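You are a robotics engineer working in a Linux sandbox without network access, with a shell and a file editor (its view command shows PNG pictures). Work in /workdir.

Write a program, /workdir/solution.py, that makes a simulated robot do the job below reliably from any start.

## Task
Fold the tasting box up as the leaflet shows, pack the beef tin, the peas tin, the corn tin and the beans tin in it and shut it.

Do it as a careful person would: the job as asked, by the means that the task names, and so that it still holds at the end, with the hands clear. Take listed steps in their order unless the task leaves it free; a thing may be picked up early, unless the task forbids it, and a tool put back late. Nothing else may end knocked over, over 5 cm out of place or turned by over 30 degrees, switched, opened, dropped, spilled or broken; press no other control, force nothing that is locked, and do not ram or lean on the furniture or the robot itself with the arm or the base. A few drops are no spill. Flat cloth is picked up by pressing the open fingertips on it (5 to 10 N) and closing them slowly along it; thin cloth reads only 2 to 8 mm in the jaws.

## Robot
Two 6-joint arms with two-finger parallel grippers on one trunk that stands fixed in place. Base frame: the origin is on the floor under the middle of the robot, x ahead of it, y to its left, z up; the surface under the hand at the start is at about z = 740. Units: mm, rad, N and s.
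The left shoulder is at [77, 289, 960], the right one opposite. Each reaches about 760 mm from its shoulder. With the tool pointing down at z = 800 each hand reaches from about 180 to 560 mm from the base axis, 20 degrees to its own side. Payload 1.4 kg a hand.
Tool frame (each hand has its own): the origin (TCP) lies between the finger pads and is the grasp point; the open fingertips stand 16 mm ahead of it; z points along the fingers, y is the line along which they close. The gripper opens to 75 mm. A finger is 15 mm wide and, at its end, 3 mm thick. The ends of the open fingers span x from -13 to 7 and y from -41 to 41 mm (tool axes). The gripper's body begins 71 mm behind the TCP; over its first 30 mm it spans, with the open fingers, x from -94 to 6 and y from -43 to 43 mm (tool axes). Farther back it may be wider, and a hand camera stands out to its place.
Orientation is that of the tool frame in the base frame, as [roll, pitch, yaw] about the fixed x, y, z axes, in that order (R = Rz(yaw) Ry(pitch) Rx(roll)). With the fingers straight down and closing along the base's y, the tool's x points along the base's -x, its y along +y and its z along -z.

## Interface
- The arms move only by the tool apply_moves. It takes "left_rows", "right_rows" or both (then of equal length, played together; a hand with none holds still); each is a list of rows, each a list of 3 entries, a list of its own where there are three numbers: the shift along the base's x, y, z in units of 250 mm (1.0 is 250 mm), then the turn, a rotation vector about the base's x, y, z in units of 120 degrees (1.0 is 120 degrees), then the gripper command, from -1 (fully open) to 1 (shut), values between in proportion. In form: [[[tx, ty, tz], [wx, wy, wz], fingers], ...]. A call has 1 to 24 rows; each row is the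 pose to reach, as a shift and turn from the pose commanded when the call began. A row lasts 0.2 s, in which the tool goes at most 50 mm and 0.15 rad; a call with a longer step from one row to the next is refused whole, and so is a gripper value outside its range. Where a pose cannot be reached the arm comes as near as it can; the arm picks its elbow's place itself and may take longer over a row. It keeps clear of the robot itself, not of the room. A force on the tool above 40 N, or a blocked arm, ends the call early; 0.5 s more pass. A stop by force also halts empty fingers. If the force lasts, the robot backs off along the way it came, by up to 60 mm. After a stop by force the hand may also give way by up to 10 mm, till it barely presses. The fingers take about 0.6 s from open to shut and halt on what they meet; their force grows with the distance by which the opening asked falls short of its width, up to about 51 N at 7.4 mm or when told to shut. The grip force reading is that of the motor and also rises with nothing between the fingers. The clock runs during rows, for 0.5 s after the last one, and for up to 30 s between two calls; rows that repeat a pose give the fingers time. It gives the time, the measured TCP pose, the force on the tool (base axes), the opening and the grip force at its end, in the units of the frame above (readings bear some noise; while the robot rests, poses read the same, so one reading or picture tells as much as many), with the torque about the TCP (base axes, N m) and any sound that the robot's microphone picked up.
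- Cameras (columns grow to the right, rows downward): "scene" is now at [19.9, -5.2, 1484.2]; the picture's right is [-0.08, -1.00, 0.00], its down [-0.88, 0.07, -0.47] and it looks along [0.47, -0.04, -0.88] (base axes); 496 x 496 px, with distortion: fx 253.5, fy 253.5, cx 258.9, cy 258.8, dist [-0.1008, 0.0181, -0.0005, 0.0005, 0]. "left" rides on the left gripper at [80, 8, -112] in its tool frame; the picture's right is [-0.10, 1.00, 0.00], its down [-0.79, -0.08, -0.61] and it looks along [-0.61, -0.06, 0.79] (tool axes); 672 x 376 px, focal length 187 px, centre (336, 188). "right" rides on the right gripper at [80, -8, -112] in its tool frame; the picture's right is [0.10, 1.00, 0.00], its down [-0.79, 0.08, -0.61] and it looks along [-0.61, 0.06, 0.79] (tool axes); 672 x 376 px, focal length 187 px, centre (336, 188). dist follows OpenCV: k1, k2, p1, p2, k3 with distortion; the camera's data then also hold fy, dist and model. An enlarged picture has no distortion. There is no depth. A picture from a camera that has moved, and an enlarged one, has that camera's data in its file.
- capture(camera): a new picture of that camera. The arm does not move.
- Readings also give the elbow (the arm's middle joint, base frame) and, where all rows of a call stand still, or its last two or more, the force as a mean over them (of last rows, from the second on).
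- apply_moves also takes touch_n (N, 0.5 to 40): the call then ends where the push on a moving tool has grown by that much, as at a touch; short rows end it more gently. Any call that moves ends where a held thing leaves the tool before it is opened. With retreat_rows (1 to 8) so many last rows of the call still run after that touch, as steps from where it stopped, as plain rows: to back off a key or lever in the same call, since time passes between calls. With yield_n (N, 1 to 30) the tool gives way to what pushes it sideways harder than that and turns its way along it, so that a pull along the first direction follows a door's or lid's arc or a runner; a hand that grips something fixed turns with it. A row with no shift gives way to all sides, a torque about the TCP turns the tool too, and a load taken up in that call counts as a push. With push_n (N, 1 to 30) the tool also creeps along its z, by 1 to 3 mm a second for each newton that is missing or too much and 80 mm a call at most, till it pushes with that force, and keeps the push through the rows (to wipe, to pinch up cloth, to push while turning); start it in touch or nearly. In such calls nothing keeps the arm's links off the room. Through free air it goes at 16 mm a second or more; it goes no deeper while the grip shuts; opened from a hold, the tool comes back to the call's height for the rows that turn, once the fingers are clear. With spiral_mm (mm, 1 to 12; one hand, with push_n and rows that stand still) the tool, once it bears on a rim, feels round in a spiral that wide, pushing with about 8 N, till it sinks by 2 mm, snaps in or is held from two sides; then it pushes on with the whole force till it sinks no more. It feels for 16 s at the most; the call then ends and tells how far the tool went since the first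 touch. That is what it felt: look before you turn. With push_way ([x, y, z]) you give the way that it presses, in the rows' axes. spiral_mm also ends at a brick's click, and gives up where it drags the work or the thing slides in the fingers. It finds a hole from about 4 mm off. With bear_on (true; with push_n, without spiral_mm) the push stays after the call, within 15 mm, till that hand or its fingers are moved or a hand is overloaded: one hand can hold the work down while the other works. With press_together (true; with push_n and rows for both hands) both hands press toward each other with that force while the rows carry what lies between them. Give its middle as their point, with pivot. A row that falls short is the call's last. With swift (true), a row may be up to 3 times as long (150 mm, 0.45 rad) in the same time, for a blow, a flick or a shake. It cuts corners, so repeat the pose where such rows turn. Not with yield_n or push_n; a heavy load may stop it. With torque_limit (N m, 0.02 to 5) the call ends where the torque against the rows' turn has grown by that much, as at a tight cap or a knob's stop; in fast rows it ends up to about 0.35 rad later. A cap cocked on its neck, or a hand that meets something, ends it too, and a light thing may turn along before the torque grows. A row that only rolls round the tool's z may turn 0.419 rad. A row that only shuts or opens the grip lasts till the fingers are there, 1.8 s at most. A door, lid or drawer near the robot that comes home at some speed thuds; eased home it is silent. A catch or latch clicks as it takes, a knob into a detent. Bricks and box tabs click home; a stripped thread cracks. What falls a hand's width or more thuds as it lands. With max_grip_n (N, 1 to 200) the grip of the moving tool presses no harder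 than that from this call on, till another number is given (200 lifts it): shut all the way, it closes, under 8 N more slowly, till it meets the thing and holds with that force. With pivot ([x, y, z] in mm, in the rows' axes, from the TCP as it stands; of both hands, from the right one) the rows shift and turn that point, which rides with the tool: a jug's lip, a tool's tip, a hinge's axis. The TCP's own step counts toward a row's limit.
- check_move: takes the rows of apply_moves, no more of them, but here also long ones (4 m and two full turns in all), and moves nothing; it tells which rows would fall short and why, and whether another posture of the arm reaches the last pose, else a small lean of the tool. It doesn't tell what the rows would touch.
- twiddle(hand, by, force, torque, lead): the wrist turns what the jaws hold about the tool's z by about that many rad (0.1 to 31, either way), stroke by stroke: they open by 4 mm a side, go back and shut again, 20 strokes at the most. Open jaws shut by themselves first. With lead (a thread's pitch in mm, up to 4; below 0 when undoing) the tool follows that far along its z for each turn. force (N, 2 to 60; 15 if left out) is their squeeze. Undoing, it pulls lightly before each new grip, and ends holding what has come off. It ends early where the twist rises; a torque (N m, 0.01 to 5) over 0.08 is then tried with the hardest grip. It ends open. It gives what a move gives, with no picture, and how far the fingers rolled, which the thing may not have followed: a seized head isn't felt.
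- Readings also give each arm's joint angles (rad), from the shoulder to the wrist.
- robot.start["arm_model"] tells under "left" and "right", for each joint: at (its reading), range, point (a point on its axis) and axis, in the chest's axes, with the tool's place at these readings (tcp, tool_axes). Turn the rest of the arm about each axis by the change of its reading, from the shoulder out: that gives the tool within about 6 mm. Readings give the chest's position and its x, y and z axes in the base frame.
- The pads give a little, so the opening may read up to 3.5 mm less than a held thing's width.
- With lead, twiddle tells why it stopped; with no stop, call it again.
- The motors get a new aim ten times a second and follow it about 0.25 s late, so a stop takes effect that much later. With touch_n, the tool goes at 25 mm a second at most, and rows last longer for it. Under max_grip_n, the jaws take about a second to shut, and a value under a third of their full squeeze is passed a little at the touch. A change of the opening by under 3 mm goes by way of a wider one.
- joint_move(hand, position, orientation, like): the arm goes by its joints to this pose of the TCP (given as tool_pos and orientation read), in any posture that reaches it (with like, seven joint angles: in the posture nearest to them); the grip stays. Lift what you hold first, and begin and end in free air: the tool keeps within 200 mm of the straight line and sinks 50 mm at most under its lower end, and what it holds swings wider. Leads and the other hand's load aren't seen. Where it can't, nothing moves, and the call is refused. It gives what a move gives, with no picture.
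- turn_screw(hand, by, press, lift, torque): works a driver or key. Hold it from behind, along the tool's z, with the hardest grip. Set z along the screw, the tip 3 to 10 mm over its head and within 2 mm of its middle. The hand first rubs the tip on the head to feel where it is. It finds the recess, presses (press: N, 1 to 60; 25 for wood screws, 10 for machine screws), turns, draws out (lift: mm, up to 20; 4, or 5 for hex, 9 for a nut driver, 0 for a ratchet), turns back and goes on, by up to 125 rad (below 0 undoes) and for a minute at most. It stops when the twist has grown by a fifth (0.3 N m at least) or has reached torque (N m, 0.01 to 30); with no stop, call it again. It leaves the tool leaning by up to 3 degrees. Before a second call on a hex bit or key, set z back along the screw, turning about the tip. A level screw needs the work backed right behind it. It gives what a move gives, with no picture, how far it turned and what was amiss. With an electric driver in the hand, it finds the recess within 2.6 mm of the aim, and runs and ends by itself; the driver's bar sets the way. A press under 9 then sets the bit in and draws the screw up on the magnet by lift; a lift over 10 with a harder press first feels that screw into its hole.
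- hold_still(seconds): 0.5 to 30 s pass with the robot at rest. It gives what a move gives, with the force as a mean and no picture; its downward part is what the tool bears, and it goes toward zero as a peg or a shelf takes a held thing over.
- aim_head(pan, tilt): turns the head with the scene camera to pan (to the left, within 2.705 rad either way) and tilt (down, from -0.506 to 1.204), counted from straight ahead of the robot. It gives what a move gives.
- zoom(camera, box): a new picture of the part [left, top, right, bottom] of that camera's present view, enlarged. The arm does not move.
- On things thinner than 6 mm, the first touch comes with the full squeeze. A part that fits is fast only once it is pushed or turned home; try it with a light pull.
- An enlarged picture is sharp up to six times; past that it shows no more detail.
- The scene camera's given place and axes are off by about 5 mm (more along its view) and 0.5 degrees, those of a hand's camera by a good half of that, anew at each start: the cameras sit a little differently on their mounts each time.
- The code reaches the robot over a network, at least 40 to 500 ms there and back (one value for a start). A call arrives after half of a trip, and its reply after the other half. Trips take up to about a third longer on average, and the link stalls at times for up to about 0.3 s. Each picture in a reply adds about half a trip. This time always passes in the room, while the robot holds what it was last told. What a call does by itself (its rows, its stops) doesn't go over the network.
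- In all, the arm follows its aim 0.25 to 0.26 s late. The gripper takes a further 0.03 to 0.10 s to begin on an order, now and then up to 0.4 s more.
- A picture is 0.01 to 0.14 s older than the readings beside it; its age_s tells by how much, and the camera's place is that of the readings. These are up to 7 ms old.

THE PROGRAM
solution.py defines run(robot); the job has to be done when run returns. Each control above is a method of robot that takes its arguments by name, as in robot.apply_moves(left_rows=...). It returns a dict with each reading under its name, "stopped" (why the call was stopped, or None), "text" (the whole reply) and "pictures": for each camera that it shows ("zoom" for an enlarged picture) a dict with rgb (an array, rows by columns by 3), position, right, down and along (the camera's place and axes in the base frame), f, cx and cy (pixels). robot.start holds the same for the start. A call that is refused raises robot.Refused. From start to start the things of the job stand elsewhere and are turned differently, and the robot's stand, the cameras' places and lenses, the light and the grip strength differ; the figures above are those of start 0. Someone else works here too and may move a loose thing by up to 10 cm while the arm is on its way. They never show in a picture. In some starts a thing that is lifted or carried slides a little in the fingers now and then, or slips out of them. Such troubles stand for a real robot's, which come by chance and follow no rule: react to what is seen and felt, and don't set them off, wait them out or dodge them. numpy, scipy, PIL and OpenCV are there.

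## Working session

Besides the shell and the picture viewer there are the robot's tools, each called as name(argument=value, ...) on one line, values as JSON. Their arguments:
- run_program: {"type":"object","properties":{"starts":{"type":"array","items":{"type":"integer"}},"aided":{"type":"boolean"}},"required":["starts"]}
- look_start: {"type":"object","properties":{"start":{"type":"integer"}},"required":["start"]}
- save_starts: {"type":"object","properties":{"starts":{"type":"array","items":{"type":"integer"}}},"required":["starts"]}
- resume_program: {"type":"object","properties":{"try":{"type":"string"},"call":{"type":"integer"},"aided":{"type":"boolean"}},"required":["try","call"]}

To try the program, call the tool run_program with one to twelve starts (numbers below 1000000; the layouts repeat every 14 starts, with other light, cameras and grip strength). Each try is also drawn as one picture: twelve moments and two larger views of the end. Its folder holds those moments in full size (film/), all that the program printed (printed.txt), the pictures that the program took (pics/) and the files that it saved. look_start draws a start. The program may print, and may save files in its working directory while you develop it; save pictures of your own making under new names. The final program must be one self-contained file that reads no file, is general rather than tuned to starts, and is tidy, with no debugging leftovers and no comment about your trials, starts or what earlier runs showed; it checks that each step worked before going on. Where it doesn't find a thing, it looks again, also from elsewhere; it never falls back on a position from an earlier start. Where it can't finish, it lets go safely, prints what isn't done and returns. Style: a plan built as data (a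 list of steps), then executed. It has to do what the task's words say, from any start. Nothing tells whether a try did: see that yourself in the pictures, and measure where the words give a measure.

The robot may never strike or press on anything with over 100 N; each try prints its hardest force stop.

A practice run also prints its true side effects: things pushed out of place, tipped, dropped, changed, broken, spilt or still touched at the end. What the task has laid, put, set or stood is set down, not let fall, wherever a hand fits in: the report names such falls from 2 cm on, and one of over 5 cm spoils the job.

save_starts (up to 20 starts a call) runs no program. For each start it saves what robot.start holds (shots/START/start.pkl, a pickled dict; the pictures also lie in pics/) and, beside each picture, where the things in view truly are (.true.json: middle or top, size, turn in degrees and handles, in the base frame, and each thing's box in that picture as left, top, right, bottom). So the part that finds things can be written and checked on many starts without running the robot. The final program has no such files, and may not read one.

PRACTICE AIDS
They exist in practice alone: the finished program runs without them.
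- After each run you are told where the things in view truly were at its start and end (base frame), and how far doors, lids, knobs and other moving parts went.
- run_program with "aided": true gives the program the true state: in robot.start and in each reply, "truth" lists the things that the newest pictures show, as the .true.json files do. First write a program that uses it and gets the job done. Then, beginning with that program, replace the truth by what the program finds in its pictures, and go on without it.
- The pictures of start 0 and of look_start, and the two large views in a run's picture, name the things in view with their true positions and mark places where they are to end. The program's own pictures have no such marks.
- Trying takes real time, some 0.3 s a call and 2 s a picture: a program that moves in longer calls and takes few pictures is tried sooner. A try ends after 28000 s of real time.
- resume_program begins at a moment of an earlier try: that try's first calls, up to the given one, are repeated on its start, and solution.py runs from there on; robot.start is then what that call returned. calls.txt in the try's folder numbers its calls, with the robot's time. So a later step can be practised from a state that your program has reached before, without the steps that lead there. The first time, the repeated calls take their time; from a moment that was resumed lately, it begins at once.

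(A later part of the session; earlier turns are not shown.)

View /workdir/pics/leaf.png

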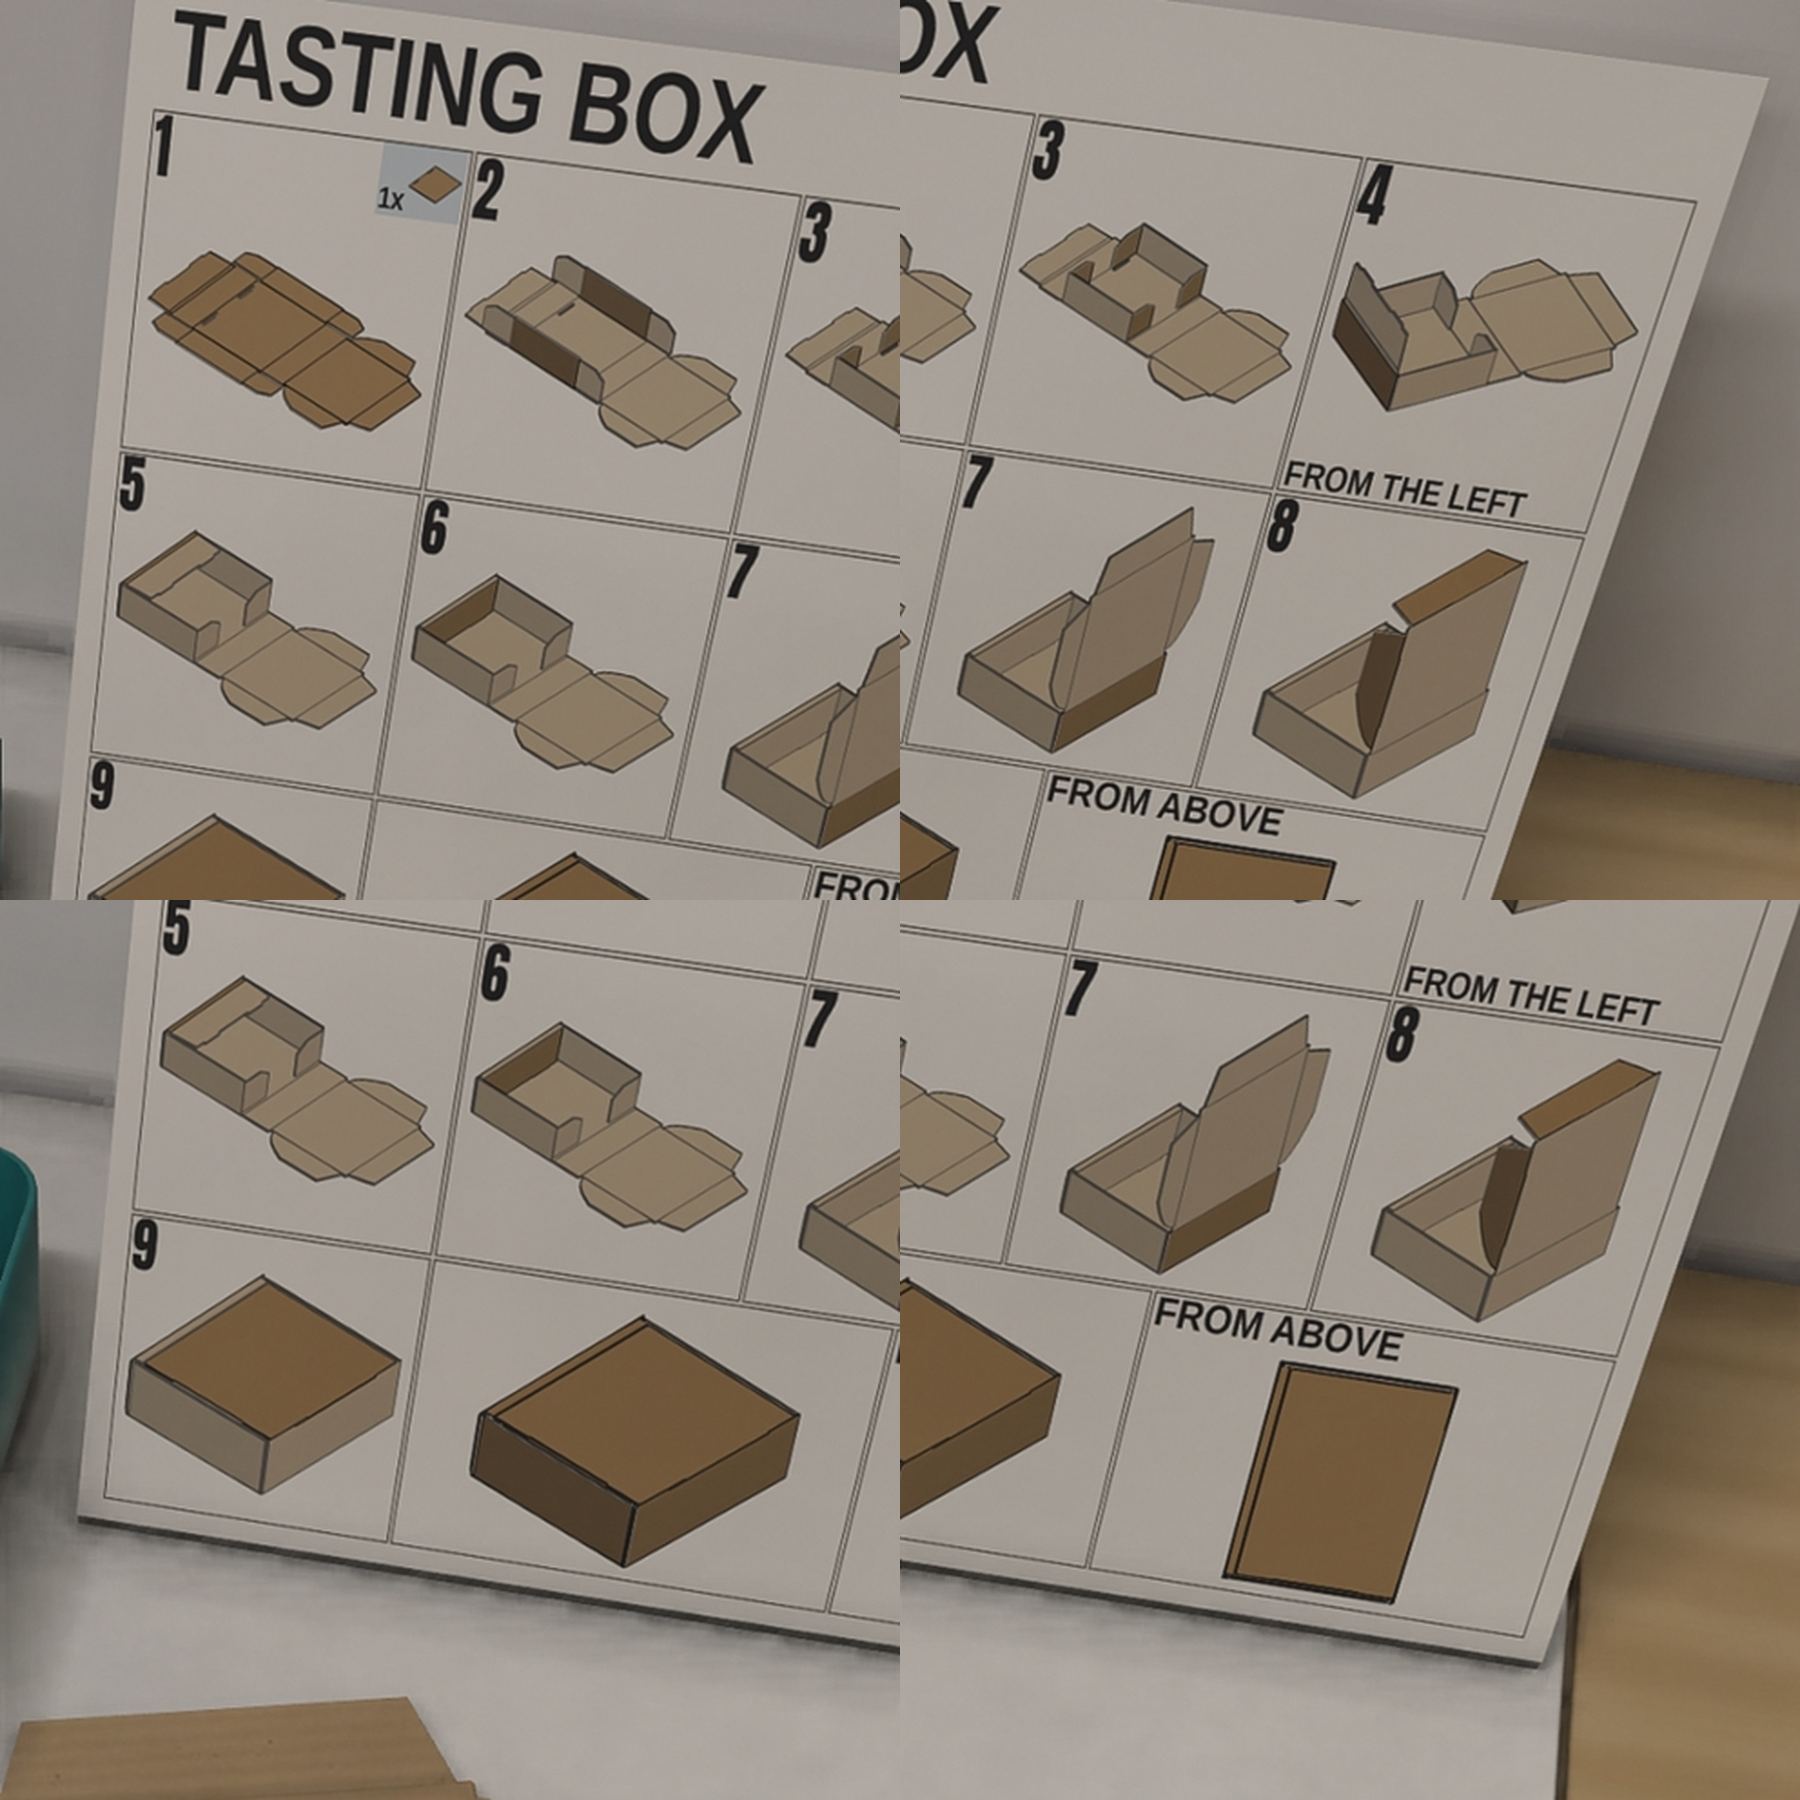

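View /workdir/runs/003_start2/film.png

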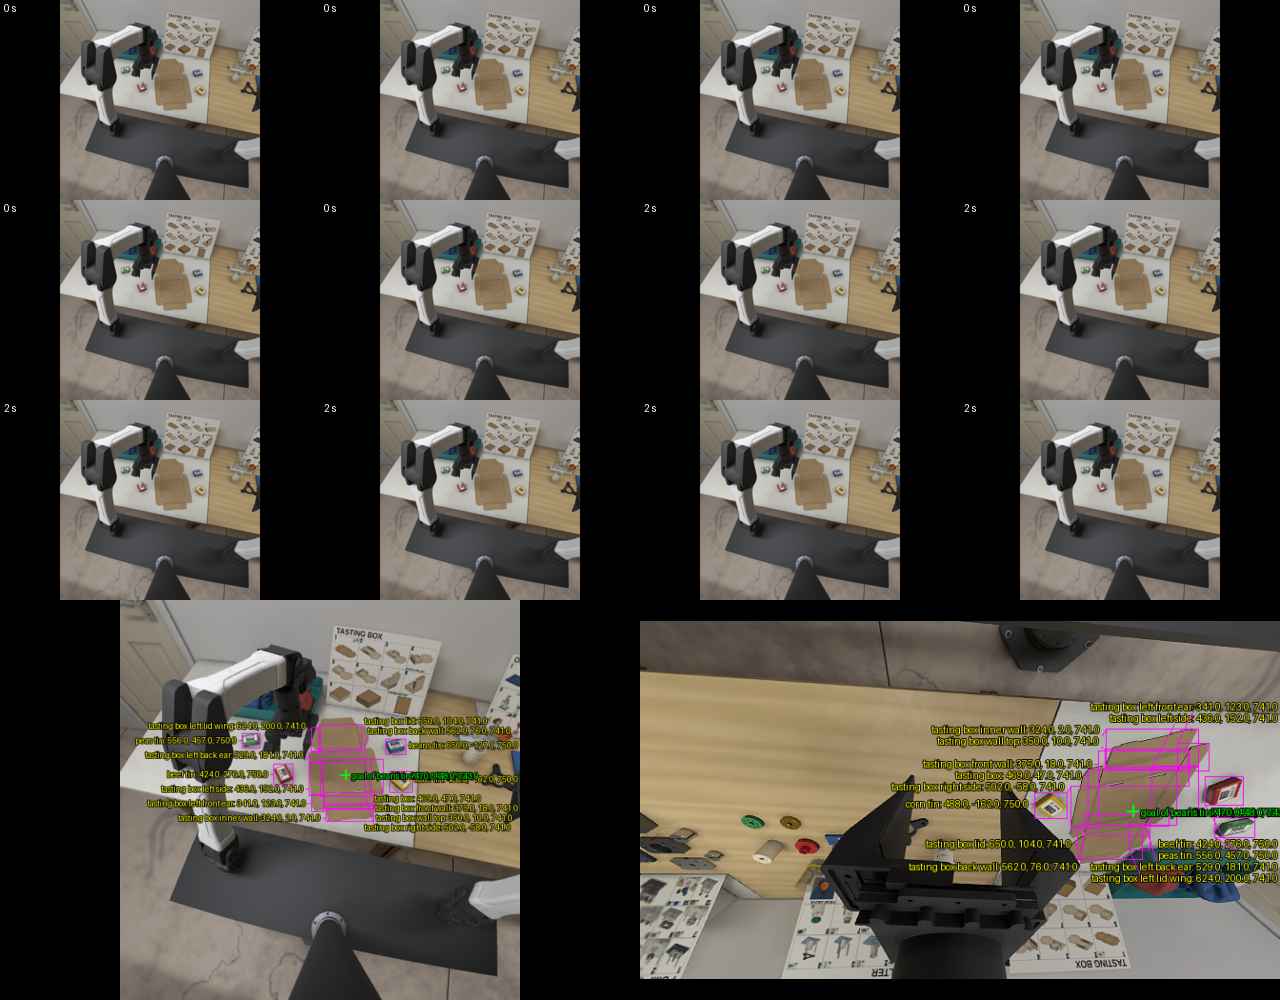

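```bash
cd /workdir; cat > geo.py <<'EOF'
import json, numpy as np, glob, pickle
np.set_printoptions(precision=1, suppress=True)
parts={}
for s in range(14):
    th={}
    for f in glob.glob(f'shots/{s}/pics/*.true.json'):
        for t in json.load(open(f))['things']: th[t['name']]=t
    b=th['tasting box']; c=np.array(b['centre']); a=np.radians(b['yaw'])
    ex=np.array([np.cos(a),np.sin(a),0]); ey=np.array([-np.sin(a),np.cos(a),0])
    R=np.array([ex,ey,[0,0,1]])
    d=pickle.load(open(f'shots/{s}/start.pkl','rb'))
    print(s,b['centre'],b['size'],b['yaw']+90, [ (n[:5],t['centre'][:2],t['yaw'], (R@(np.array(t['centre'])-c))[:2].round().tolist()) for n,t in th.items() if n.endswith('tin')], set(tuple(t['size']) for n,t in th.items() if n.endswith('tin')))
    print('    ', d['left_tool_pos'], d['right_tool_pos'], d['chest position'], d['pictures']['scene']['f'], d['pictures']['left']['f'])
    for n,t in th.items():
        if 'pivot' in t:
            parts.setdefault(n,[]).append(np.r_[R@(np.array(t['centre'])-c),R@(np.array(t['pivot'])-c),R@np.array(t['axis']), R@(np.array(t['handles'][0])-c) if 'handles' in t else [0,0,0]])
for n,v in parts.items():
    v=np.array(v); print(n,len(v),v.mean(0), v.std(0).max().round(1))
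EOF
python3 geo.py
```

```text
0 [467.0, -88.0, 741.0] [173.0, 148.0, 3.0] -34.0 [('beef ', [390.0, 220.0], 71.0, [-212.0, -236.0]), ('peas ', [533.0, 219.0], 160.0, [-291.0, -117.0]), ('corn ', [274.0, -228.0], -139.0, [224.0, -82.0]), ('beans', [407.0, -279.0], -158.0, [192.0, 57.0])] {(66.0, 52.0, 20.0)}
     [319.3, 105.5, 952.6] [359.0, -160.8, 953.3] [-0.1, 0.1, 959.9] 253.5 187.4
1 [331.0, -46.0, 741.0] [173.0, 148.0, 3.0] 2.0 [('beef ', [201.0, 180.0], -178.0, [-230.0, -122.0]), ('peas ', [455.0, 154.0], 141.0, [-196.0, 131.0]), ('corn ', [505.0, -322.0], -162.0, [282.0, 164.0]), ('beans', [352.0, -255.0], 107.0, [210.0, 14.0])] {(66.0, 52.0, 20.0)}
     [269.6, 44.2, 953.0] [325.3, -224.3, 989.2] [-0.0, 0.1, 960.0] 233.9 187.4
2 [469.0, 47.0, 741.0] [173.0, 148.0, 3.0] 17.0 [('beef ', [424.0, 276.0], -141.0, [-232.0, 24.0]), ('peas ', [556.0, 457.0], 115.0, [-367.0, 203.0]), ('corn ', [488.0, -162.0], -126.0, [205.0, -43.0]), ('beans', [650.0, -127.0], -62.0, [219.0, 122.0])] {(66.0, 52.0, 20.0)}
     [381.3, 201.0, 953.9] [282.1, -424.6, 989.3] [-0.0, -0.2, 960.0] 283.2 187.4
3 [362.0, 69.0, 741.0] [173.0, 148.0, 3.0] -6.0 [('beef ', [397.0, 423.0], -14.0, [-356.0, -2.0]), ('peas ', [481.0, 334.0], -24.0, [-276.0, 91.0]), ('corn ', [393.0, -199.0], 69.0, [263.0, 59.0]), ('beans', [522.0, -176.0], -7.0, [227.0, 185.0])] {(66.0, 52.0, 20.0)}
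     [322.6, 230.0, 1000.3] [269.5, -53.8, 952.6] [0.0, 0.0, 960.0] 285.3 187.4
4 [457.0, -46.0, 741.0] [173.0, 148.0, 3.0] -35.0 [('beef ', [292.0, 147.0], -72.0, [-63.0, -246.0]), ('peas ', [520.0, 190.0], 34.0, [-229.0, -84.0]), ('corn ', [252.0, -255.0], 31.0, [289.0, -48.0]), ('beans', [458.0, -276.0], -97.0, [188.0, 133.0])] {(66.0, 52.0, 20.0)}
     [327.1, 70.7, 953.1] [281.9, -179.6, 1005.7] [-0.0, 0.1, 960.1] 284.5 187.4
5 [408.0, -23.0, 741.0] [173.0, 148.0, 3.0] -12.0 [('beef ', [224.0, 186.0], -104.0, [-166.0, -223.0]), ('peas ', [476.0, 233.0], 138.0, [-265.0, 13.0]), ('corn ', [229.0, -258.0], -36.0, [267.0, -126.0]), ('beans', [447.0, -228.0], 74.0, [192.0, 81.0])] {(66.0, 52.0, 20.0)}
     [256.9, 95.1, 1021.0] [310.6, -123.5, 989.5] [-0.0, 0.1, 960.1] 295.0 187.4
6 [378.0, -6.0, 741.0] [173.0, 148.0, 3.0] 26.0 [('beef ', [325.0, 197.0], -64.0, [-206.0, 41.0]), ('peas ', [478.0, 287.0], -142.0, [-220.0, 218.0]), ('corn ', [330.0, -266.0], 105.0, [213.0, -157.0]), ('beans', [504.0, -197.0], -30.0, [227.0, 30.0])] {(66.0, 52.0, 20.0)}
     [361.9, 160.3, 953.0] [318.3, -105.0, 975.4] [0.0, -0.1, 960.1] 254.6 187.4
7 [300.0, 17.0, 741.0] [173.0, 148.0, 3.0] 16.0 [('beef ', [255.0, 240.0], -165.0, [-227.0, 18.0]), ('peas ', [360.0, 355.0], 27.0, [-308.0, 151.0]), ('corn ', [300.0, -200.0], -30.0, [209.0, -60.0]), ('beans', [518.0, -156.0], 48.0, [226.0, 162.0])] {(66.0, 52.0, 20.0)}
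     [360.0, 166.3, 952.7] [326.8, -75.7, 953.3] [0.0, -0.0, 959.9] 276.1 187.4
8 [424.0, 60.0, 741.0] [173.0, 148.0, 3.0] -30.0 [('beef ', [556.0, 295.0], -176.0, [-270.0, -3.0]), ('peas ', [413.0, 386.0], -164.0, [-277.0, -173.0]), ('corn ', [317.0, -182.0], 77.0, [263.0, 28.0]), ('beans', [485.0, -217.0], 159.0, [209.0, 191.0])] {(66.0, 52.0, 20.0)}
     [291.6, 565.2, 952.9] [321.1, -92.7, 953.2] [0.1, -0.1, 960.1] 249.3 187.4
9 [453.0, 103.0, 741.0] [173.0, 148.0, 3.0] 11.0 [('beef ', [384.0, 313.0], 84.0, [-219.0, -28.0]), ('peas ', [579.0, 364.0], 95.0, [-232.0, 173.0]), ('corn ', [381.0, -211.0], 140.0, [294.0, -131.0]), ('beans', [677.0, -217.0], -61.0, [357.0, 159.0])] {(66.0, 52.0, 20.0)}
     [323.4, 227.4, 999.4] [269.4, -51.1, 952.9] [0.2, 0.0, 960.0] 281.4 187.4
10 [403.0, 40.0, 741.0] [173.0, 148.0, 3.0] 4.0 [('beef ', [214.0, 257.0], 88.0, [-230.0, -173.0]), ('peas ', [488.0, 292.0], 14.0, [-245.0, 102.0]), ('corn ', [229.0, -272.0], -59.0, [299.0, -195.0]), ('beans', [345.0, -193.0], -159.0, [228.0, -74.0])] {(66.0, 52.0, 20.0)}
     [294.8, 161.0, 1012.5] [362.3, -157.4, 953.3] [-0.0, 0.3, 960.0] 288.3 187.4
11 [395.0, 39.0, 741.0] [173.0, 148.0, 3.0] 8.0 [('beef ', [345.0, 294.0], 150.0, [-259.0, -14.0]), ('peas ', [326.0, 390.0], -31.0, [-357.0, -19.0]), ('corn ', [265.0, -170.0], -110.0, [189.0, -158.0]), ('beans', [465.0, -142.0], 1.0, [189.0, 44.0])] {(66.0, 52.0, 20.0)}
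     [370.1, 254.8, 952.9] [268.1, -58.3, 982.4] [-0.0, 0.2, 960.1] 236.9 187.4
12 [359.0, -40.0, 741.0] [173.0, 148.0, 3.0] -32.0 [('beef ', [302.0, 225.0], 123.0, [-195.0, -189.0]), ('peas ', [208.0, 166.0], -20.0, [-95.0, -237.0]), ('corn ', [252.0, -241.0], -32.0, [227.0, 16.0]), ('beans', [357.0, -262.0], 116.0, [189.0, 116.0])] {(66.0, 52.0, 20.0)}
     [315.3, 110.7, 952.9] [278.6, -184.8, 1017.8] [-0.1, 0.1, 959.9] 239.4 187.4
13 [389.0, 119.0, 741.0] [173.0, 148.0, 3.0] -15.0 [('beef ', [508.0, 312.0], 40.0, [-217.0, 65.0]), ('peas ', [366.0, 428.0], -174.0, [-293.0, -102.0]), ('corn ', [270.0, -157.0], 98.0, [297.0, -44.0]), ('beans', [354.0, -122.0], 0.0, [242.0, 29.0])] {(66.0, 52.0, 20.0)}
     [333.8, 261.3, 996.9] [270.7, -48.6, 952.9] [-0.0, 0.0, 960.1] 276.5 187.4
tasting box right front ear 13 [ 110.2  -99.6    0.   110.9  -70.2    0.    -1.    -0.     0.   105.9
 -122.3    0. ] 0.7
tasting box right side 14 [110.4   0.3   0.   86.5   0.3   0.    0.   -1.    0.    0.    0.    0. ] 0.7
tasting box inner wall 13 [   0.3 -151.1    0.     0.3 -127.9    0.    -1.    -0.     0.     0.3
 -166.     0. ] 0.8
tasting box front wall 14 [  0.1 -97.7   0.    0.2 -73.8   0.   -1.   -0.    0.    0.    0.    0. ] 0.6
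tasting box wall top 14 [   0.4 -124.3    0.     0.2 -120.9    0.    -1.    -0.     0.     0.
    0.     0. ] 0.6
tasting box left front ear 12 [-109.8 -100.     0.  -110.6  -70.9    0.    -1.    -0.     0.  -100.2
 -122.6    0. ] 0.6
tasting box right back ear 11 [109.8  97.6   0.  110.7  71.2   0.    1.    0.    0.  105.6 117.6   0. ] 0.8
tasting box back wall 14 [-0.1 98.1  0.  -0.2 74.3  0.   1.   0.   0.   0.   0.   0. ] 0.5
tasting box left side 14 [-110.     0.1    0.   -86.4    0.     0.    -0.     1.     0.     0.
    0.     0. ] 0.5
tasting box right lid wing 3 [ 99.5 193.8   0.   81.5 190.8   0.    0.   -1.    0.  112.8 204.6   0. ] 0.7
tasting box left back ear 11 [-110.1   97.3    0.  -110.9   70.6    0.     1.     0.     0.  -100.6
  117.3    0. ] 0.8
tasting box left lid wing 4 [ -99.8  193.3    0.   -82.1  190.3    0.     0.     1.     0.  -113.1
  204.1    0. ] 1.3
tasting box lid 3 [ -0.5 190.1   0.    0.  121.2   0.    1.    0.    0.    0.    0.    0. ] 0.9
```

```bash
cd /workdir; pip list 2>/dev/null | head -50; which gcc g++ cc; python3 --version; python3 -c "
import pickle
for s in (0,1,2):
    d=pickle.load(open(f'shots/{s}/start.pkl','rb'))
    import numpy as np
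    m=d['arm_model']['left']; P=np.array(m['point']); print(np.linalg.norm(np.diff(P,axis=0),axis=1).round(1), (np.array(m['tool_axes'])@(P[-1]-m['tcp'])).round(1), (np.array(m['tool_axes'])@(P[-2]-m['tcp'])).round(1), (np.array(m['tool_axes'])@(P[-3]-m['tcp'])).round(1))
    for h in ('left','right'):
        from scipy.spatial.transform import Rotation as Ro
        R=Ro.from_euler('xyz',d[h+'_orientation']).as_matrix(); p=d['pictures'][h]
        print(h, R.T@(p['position']-d[h+'_tool_pos']), R.T@p['right'], R.T@p['along'])
"
```

```text
Python 3.13.15
[ 45.5   0.  264.  252.2  83.9  52.9] [ -43.9   -0.  -131.1] [ -77.3  -21.2 -166.3] [ -44.4    0.5 -240.4]
left [  79.43856854    7.80975967 -112.05325288] [-0.09842219  0.99509596 -0.00214271] [-0.60782292 -0.0584506   0.79202897]
right [  79.62862096   -8.26527611 -111.46016299] [ 0.09639022  0.99539605 -0.00215595] [-0.6078808   0.06049799  0.79178655]
[ 45.5   0.  264.  252.2  84.   52.9] [ -44.    0. -131.] [ -72.1  -27.7 -166.3] [ -43.6   -0.4 -240.3]
left [  79.27751123    7.85875312 -112.15741711] [-9.70416093e-02  9.95248033e-01 -2.43217926e-04] [-0.60948092 -0.05927187  0.79046076]
right [  80.63355979   -8.25807914 -109.97955794] [ 9.79067738e-02  9.95222343e-01 -8.38184541e-04] [-0.6094599   0.06064157  0.79050741]
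[ 45.5   0.  264.  252.3  83.9  53. ] [ -44.   -0. -131.] [ -82.2  -10.1 -166.3] [ -44.1    0.4 -240.3]
left [  80.0877381     8.42044691 -112.12586802] [-9.73793756e-02  9.95279363e-01  9.52528726e-04] [-0.6083833  -0.06036233  0.79140917]
right [  79.95829958   -7.74599496 -111.39281795] [0.09878521 0.99512626 0.00151675] [-0.60918443  0.05919617  0.79088344]which: no gcc in (/usr/local/sbin:/usr/local/bin:/usr/sbin:/usr/bin:/sbin:/bin)
which: no g++ in (/usr/local/sbin:/usr/local/bin:/usr/sbin:/usr/bin:/sbin:/bin)
which: no cc in (/usr/local/sbin:/usr/local/bin:/usr/sbin:/usr/bin:/sbin:/bin)
```

```bash
cd /workdir; cat > solution.py <<'EOF'
from PIL import Image
import numpy as np, time
from scipy.spatial.transform import Rotation as Ro
def run(robot):
    def z(name, box, cam="scene"):
        r = robot.zoom(camera=cam, box=box)
        p = r["pictures"]["zoom"]
        Image.fromarray(p["rgb"]).save(name+".png")
    t=time.time()
    r = robot.apply_moves(left_rows=[[[0,0.2*(i+1),0],[0,0,0],-1] for i in range(4)])
    print(r["text"]); print(r.keys(), r["pictures"].keys(), time.time()-t)
    for i,b in enumerate([[215,130,300,215],[265,130,350,215],[215,195,300,280],[265,195,350,280]]):
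        z("blank%d"%i,b)
    # right hand level, pointing to +y, tool x forward
    def jm(pos, R):
        t=time.time()
        try:
            r = robot.joint_move(hand="right", position=pos, orientation=Ro.from_matrix(R).as_euler('xyz').tolist())
            print(pos, r["right_tool_pos"], r["right_orientation"], r["right_joint angles"], r["right_force"], r["time"], time.time()-t)
        except robot.Refused as e:
            print("refused", e)
    def frame(x,z):
        x=np.array(x,float); z=np.array(z,float); z/=np.linalg.norm(z); x-=z*(x@z); x/=np.linalg.norm(x)
        return np.array([x,np.cross(z,x),z]).T
    cam=np.array(robot.start["pictures"]["scene"]["position"])
    def look(name,pos,half=45):
        p=robot.start["pictures"]["scene"]
        d=np.array(pos)-p["position"]; u=p["cx"]+p["f"]*(d@p["right"])/(d@p["along"]); v=p["cy"]+p["f"]*(d@p["down"])/(d@p["along"])
        z(name,[int(u-half),int(v-half),int(u+half),int(v+half)])
    pos=[300,0,1050]; v=np.array(pos)-cam; v/=np.linalg.norm(v)
    jm(pos, frame(-v,[0,1,0]))
    look("top_open",[300,-50,1050],60)
    z("hand_open",[0,0,672,376],"right")
    r=robot.apply_moves(right_rows=[[[0,0,0],[0,0,0],1]]*3); print(r["text"])
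    look("top_shut",[300,-50,1050],60)
    z("hand_shut",[250,100,450,300],"right")
    jm(pos, frame(np.cross(v,[0,1,0]),[0,1,0]))
    look("side_a",[300,-50,1050],60)
    jm(pos, frame(-np.cross(v,[0,1,0]),[0,1,0]))
    look("side_b",[300,-50,1050],60)
    r=robot.check_move(right_rows=[[[2,0,0],[0,0,0],1]]); print(r)
EOF
```

```text
(no output)
```

run_program(starts=[2])

```text
start 2: the program ran to its end; ended at 9 s after 16 calls; force stops 0; side effects: none; picture: runs/004_start2/film.png
truly, at the start (base frame, mm): tasting box middle [469.0, 47.0, 741.0], turned -73.0 degrees; beef tin middle [424.0, 276.0, 750.0], turned -141.0 degrees; tasting box inside top [470.0, 48.0, 743.0], turned -73.0 degrees; peas tin middle [556.0, 457.0, 750.0], turned 115.0 degrees; corn tin middle [488.0, -162.0, 750.0], turned -126.0 degrees; beans tin middle [650.0, -127.0, 750.0], turned -62.0 degrees; tasting box left side middle [436.0, 152.0, 741.0], turned to 0.0 degrees (shut 90.0, open 0.0); tasting box left front ear middle [341.0, 123.0, 741.0], turned to -0.0 degrees (shut 90.0, open 0.0); tasting box left back ear middle [529.0, 181.0, 741.0], turned to 0.0 degrees (shut 90.0, open 0.0); tasting box front wall middle [375.0, 18.0, 741.0], turned to -0.0 degrees (shut 90.0, open 0.0); tasting box wall top middle [350.0, 10.0, 741.0], turned to -0.0 degrees (shut 90.0, open 0.0); tasting box inner wall middle [324.0, 2.0, 741.0], turned to 0.0 degrees (shut 90.0, open 0.0); tasting box back wall middle [562.0, 76.0, 741.0], turned to -0.0 degrees (shut 90.0, open 0.0); tasting box left lid wing middle [624.0, 200.0, 741.0], turned to 0.0 degrees (shut 90.0, open 0.0); tasting box lid middle [650.0, 104.0, 741.0], turned to 0.0 degrees (shut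 90.0, open 0.0); tasting box right side middle [502.0, -58.0, 741.0], turned to 0.0 degrees (shut 90.0, open 0.0)
truly, at the end (base frame, mm): tasting box middle [469.0, 47.0, 741.0], turned -73.0 degrees; beef tin middle [424.0, 276.0, 750.0], turned -141.0 degrees; tasting box inside top [470.0, 48.0, 743.0], turned -73.0 degrees; peas tin middle [556.0, 457.0, 750.0], turned 115.0 degrees; corn tin middle [488.0, -162.0, 750.0], turned -126.0 degrees; beans tin middle [650.0, -127.0, 750.0], turned -62.0 degrees; tasting box inner wall middle [324.0, 2.0, 741.0], turned to 0.0 degrees (shut 90.0, open 0.0); tasting box wall top middle [350.0, 10.0, 741.0], turned to -0.0 degrees (shut 90.0, open 0.0); tasting box front wall middle [375.0, 18.0, 741.0], turned to -0.0 degrees (shut 90.0, open 0.0); tasting box left side middle [436.0, 152.0, 741.0], turned to 0.0 degrees (shut 90.0, open 0.0); tasting box right front ear middle [406.0, -87.0, 741.0], turned to -0.0 degrees (shut 90.0, open 0.0); tasting box left front ear middle [341.0, 123.0, 741.0], turned to -0.0 degrees (shut 90.0, open 0.0); tasting box left back ear middle [529.0, 181.0, 741.0], turned to 0.0 degrees (shut 90.0, open 0.0); tasting box right side middle [502.0, -58.0, 741.0], turned to 0.0 degrees (shut 90.0, open 0.0); tasting box left lid wing middle [624.0, 200.0, 741.0], turned to 0.0 degrees (shut 90.0, open 0.0); tasting box back wall middle [562.0, 76.0, 741.0], turned to -0.0 degrees (shut 90.0, open 0.0)
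truly, parts that move: tasting box left side turns from 90 (shut) to 0 (open) degrees: 0 at the start, 0 to 0 on the way, 0 at the end; tasting box left front ear turns from 90 (shut) to 0 (open) degrees: -0 at the start, -0 to -0 on the way, -0 at the end; tasting box left back ear turns from 90 (shut) to 0 (open) degrees: 0 at the start, 0 to 0 on the way, 0 at the end; tasting box front wall turns from 90 (shut) to 0 (open) degrees: -0 at the start, -0 to -0 on the way, -0 at the end; tasting box wall top turns from 90 (shut) to 0 (open) degrees: -0 at the start, -0 to -0 on the way, -0 at the end; tasting box inner wall turns from 90 (shut) to 0 (open) degrees: 0 at the start, 0 to 0 on the way, 0 at the end; tasting box back wall turns from 90 (shut) to 0 (open) degrees: -0 at the start, -0 to -0 on the way, -0 at the end; tasting box left lid wing turns from 90 (shut) to 0 (open) degrees: 0 at the start, 0 to 0 on the way, 0 at the end
gles: [-0.267, 0.405, 0.0, 1.435, 1.285, 1.581, -0.246]
left_elbow: [180.1, 334.2, 1202.8]
right_tool_pos: [282.1, -424.6, 989.3]
right_orientation: [-3.137, -0.011, 3.131]
right_force: [-0.9, -0.5, -0.8]
right_torque: [-0.01, 0.0, -0.01]
right_opening: 74.7
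right_gripper_force: 0.0
right_joint angles: [-0.435, 0.089, 0.0, 1.696, 1.361, 1.58, -0.424]
right_elbow: [99.8, -319.0, 1224.4]
left joints allow a turn about the tool's z of: [1.745, -2.443]
chest position: [-0.0, -0.2, 960.0]
chest axes: [[1.0, 0.0, 0.0], [0.0, 1.0, 0.0], [0.0, 0.0, 1.0]]
head pan, tilt: [0.208, 1.164]
dict_keys(['stopped', 'text', 'time', 'left_tool_pos', 'left_orientation', 'left_force', 'left_torque', 'left_opening', 'left_gripper_force', 'left_joint angles', 'left_elbow', 'right_tool_pos', 'right_orientation', 'right_force', 'right_torque', 'right_opening', 'right_gripper_force', 'right_joint angles', 'right_elbow', "left joints allow a turn about the tool's z of", 'chest position', 'chest axes', 'head pan, tilt', 'pictures']) dict_keys([]) 0.8889081478118896
refused it found no way there; nothing moved
time: 5.7
left_tool_pos: [381.5, 402.4, 954.8]
left_orientation: [3.128, 0.011, -3.142]
left_force: [-2.3, 0.0, 0.1]
left_mean force: [-2.96, -0.33, -0.82]
left_torque: [0.03, -0.01, 0.04]
left_opening: 75.4
left_gripper_force: 0.0
left_joint angles: [-0.269, 0.405, 0.0, 1.435, 1.288, 1.581, -0.269]
left_elbow: [180.4, 332.9, 1201.3]
right_tool_pos: [282.1, -424.6, 989.3]
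right_orientation: [-3.137, -0.011, 3.131]
right_force: [-0.2, 0.9, -0.7]
right_mean force: [-0.27, -0.12, -0.06]
right_torque: [0.0, 0.0, -0.01]
right_opening: 0.0
right_gripper_force: 40.3
right_joint angles: [-0.435, 0.089, 0.0, 1.696, 1.361, 1.58, -0.424]
right_elbow: [99.8, -319.0, 1224.4]
right joints allow a turn about the tool's z of: [2.618, -1.571]
chest position: [-0.0, -0.2, 960.0]
chest axes: [[1.0, 0.0, 0.0], [0.0, 1.0, 0.0], [0.0, 0.0, 1.0]]
head pan, tilt: [0.208, 1.164]
refused it found no way there; nothing moved
[300, 0, 1050] [305.6, -0.2, 1041.9] [1.604, 0.572, 3.129] [0.447, 0.04, 0.0, 2.403, -0.812, 0.478, 0.944] [1.3, -0.2, 0.6] 8.7 1.0248501300811768
{'stopped': None, 'text': 'right hand would fall short: row 1 (row 1: the arm is stretched; short by 195.0 mm and 0.0 rad; no clear posture reaches the last pose from here)', 'right hand would fall short': 'row 1 (row 1: the arm is stretched; short by 195.0 mm and 0.0 rad; no clear posture reaches the last pose from here)', 'pictures': {}}
```

```bash
cd /workdir; cat > mont.py <<'EOF'
import sys
from PIL import Image, ImageDraw
def mont(files,out,cols=2,size=None):
    ims=[Image.open(f).convert('RGB') for f in files]
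    if size: ims=[im.resize((size,int(im.height*size/im.width)),Image.LANCZOS) for im in ims]
    w=max(i.width for i in ims); h=max(i.height for i in ims)
    W=Image.new('RGB',(w*cols,h*((len(ims)+cols-1)//cols)))
    for i,(im,f) in enumerate(zip(ims,files)):
        ImageDraw.Draw(im).text((3,3),f.split('/')[-1][:-4],fill=(255,255,0))
        W.paste(im,((i%cols)*w,(i//cols)*h))
    W.save(out)
if __name__=='__main__':
    mont(sys.argv[3:],'pics/m.png',int(sys.argv[1]),int(sys.argv[2]) or None)
EOF
cd runs/004_start2; ls pics; cd ../..; python3 mont.py 2 600 runs/004_start2/{side_b,hand_open,hand_shut}.png
```

```text
000_left.json
000_left.png
000_right.json
000_right.png
000_scene.json
000_scene.png
002_zoom.json
002_zoom.png
003_zoom.json
003_zoom.png
004_zoom.json
004_zoom.png
005_zoom.json
005_zoom.png
007_zoom.json
007_zoom.png
008_zoom.json
008_zoom.png
011_zoom.json
011_zoom.png
012_zoom.json
012_zoom.png
014_zoom.json
014_zoom.png
016_zoom.json
016_zoom.png
```

View /workdir/pics/m.png

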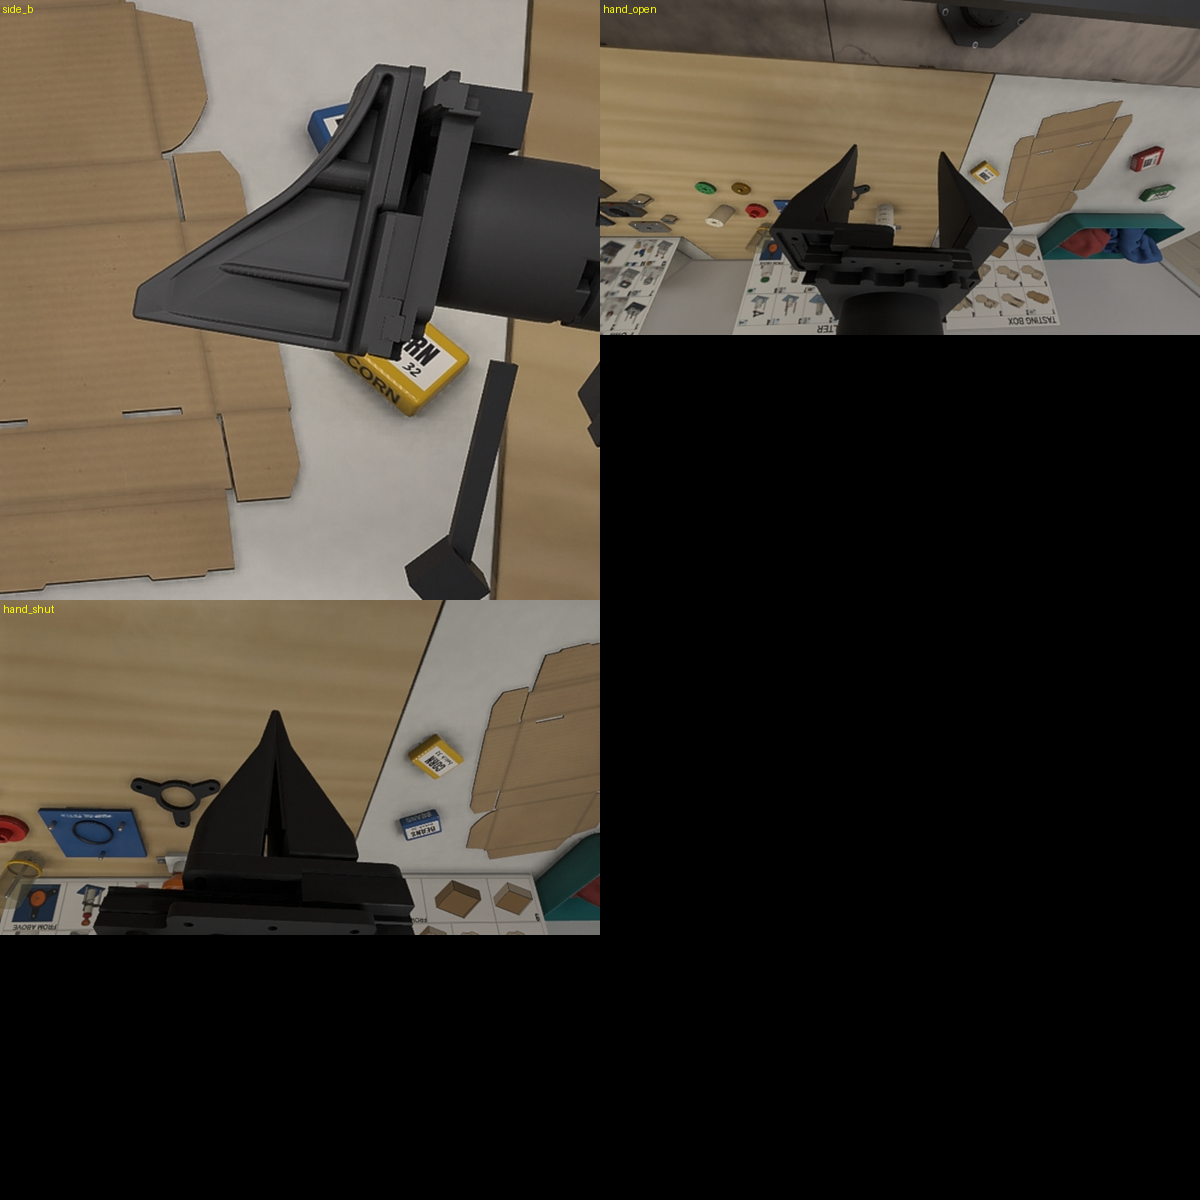

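```bash
cd /workdir; cat > rect.py <<'EOF'
import json, numpy as np, cv2
from PIL import Image
from scipy.spatial.transform import Rotation as Ro
def load(f):
    p={k:(np.array(v) if isinstance(v,list) else v) for k,v in json.load(open(f+'.json')).items()}
    p['rgb']=np.array(Image.open(f+'.png').convert('RGB')); return p
def proj(p,X):
    d=X-p['position']; z=d@p['along']; x=(d@p['right'])/z; y=(d@p['down'])/z
    if 'dist' in p:
        k1,k2,p1,p2,k3=p['dist']; r=x*x+y*y; s=1+k1*r+k2*r*r+k3*r**3
        x,y=x*s+2*p1*x*y+p2*(r+2*x*x), y*s+p1*(r+2*y*y)+2*p2*x*y
    return np.stack([p['cx']+p['f']*x, p['cy']+p.get('fy',p['f'])*y],-1)
def plane(p,o,a,b,ra,rb,s):
    A,B=np.meshgrid(np.arange(ra[0],ra[1],1/s),np.arange(rb[1],rb[0],-1/s))
    uv=proj(p,o+A[...,None]*a+B[...,None]*b).astype(np.float32)-0.5
    return cv2.remap(p['rgb'],uv[...,0],uv[...,1],cv2.INTER_CUBIC)
def grid(im,ra,rb,s,step=10):
    im=im.copy(); ov=im.copy()
    for a in range(int(np.ceil(ra[0]/step)*step),int(ra[1]),step):
        x=int((a-ra[0])*s); cv2.line(ov,(x,0),(x,im.shape[0]),(0,255,255) if a%50 else (255,0,0),1)
        if a%20==0: cv2.putText(im,str(a),(x+1,10),0,0.35,(255,255,0))
    for b in range(int(np.ceil(rb[0]/step)*step),int(rb[1]),step):
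        y=int((rb[1]-b)*s); cv2.line(ov,(0,y),(im.shape[1],y),(0,255,255) if b%50 else (255,0,0),1)
        if b%20==0: cv2.putText(im,str(b),(1,y-1),0,0.35,(255,255,0))
    return cv2.addWeighted(im,0.75,ov,0.25,0)
EOF
python3 -c "
from rect import *
d='runs/004_start2/pics/'
a=np.radians(-73); ex=np.array([np.cos(a),np.sin(a),0]); ey=np.array([-np.sin(a),np.cos(a),0]); o=np.array([469,47,743.])
ra,rb,s=(-150,150),(-190,320),3
acc=0;w=0
for i in (2,3,4,5):
    p=load(d+'%03d_zoom'%i); im=plane(p,o,ex,ey,ra,rb,s).astype(float); p['rgb']=np.zeros_like(p['rgb']); p['rgb'][4:-4,4:-4]=255; m=plane(p,o,ex,ey,ra,rb,s)>250
    acc=acc+im*m; w=w+m
im=(acc/np.maximum(w,1)).astype(np.uint8); Image.fromarray(im).save('pics/blank_rect.png')
Image.fromarray(grid(im,ra,rb,s)).save('pics/m.png')
p=load(d+'016_zoom'); R=Ro.from_euler('xyz',[1.604,0.572,3.129]).as_matrix(); t=np.array([305.6,-0.2,1041.9])
ra,rb,s=(-170,40),(-115,110),4
im=plane(p,t,R[:,2],R[:,0],ra,rb,s); im=(255*(im/255.)**0.6).astype(np.uint8)
Image.fromarray(grid(im,ra,rb,s)).save('pics/m2.png')
"
```

```text
(no output)
```

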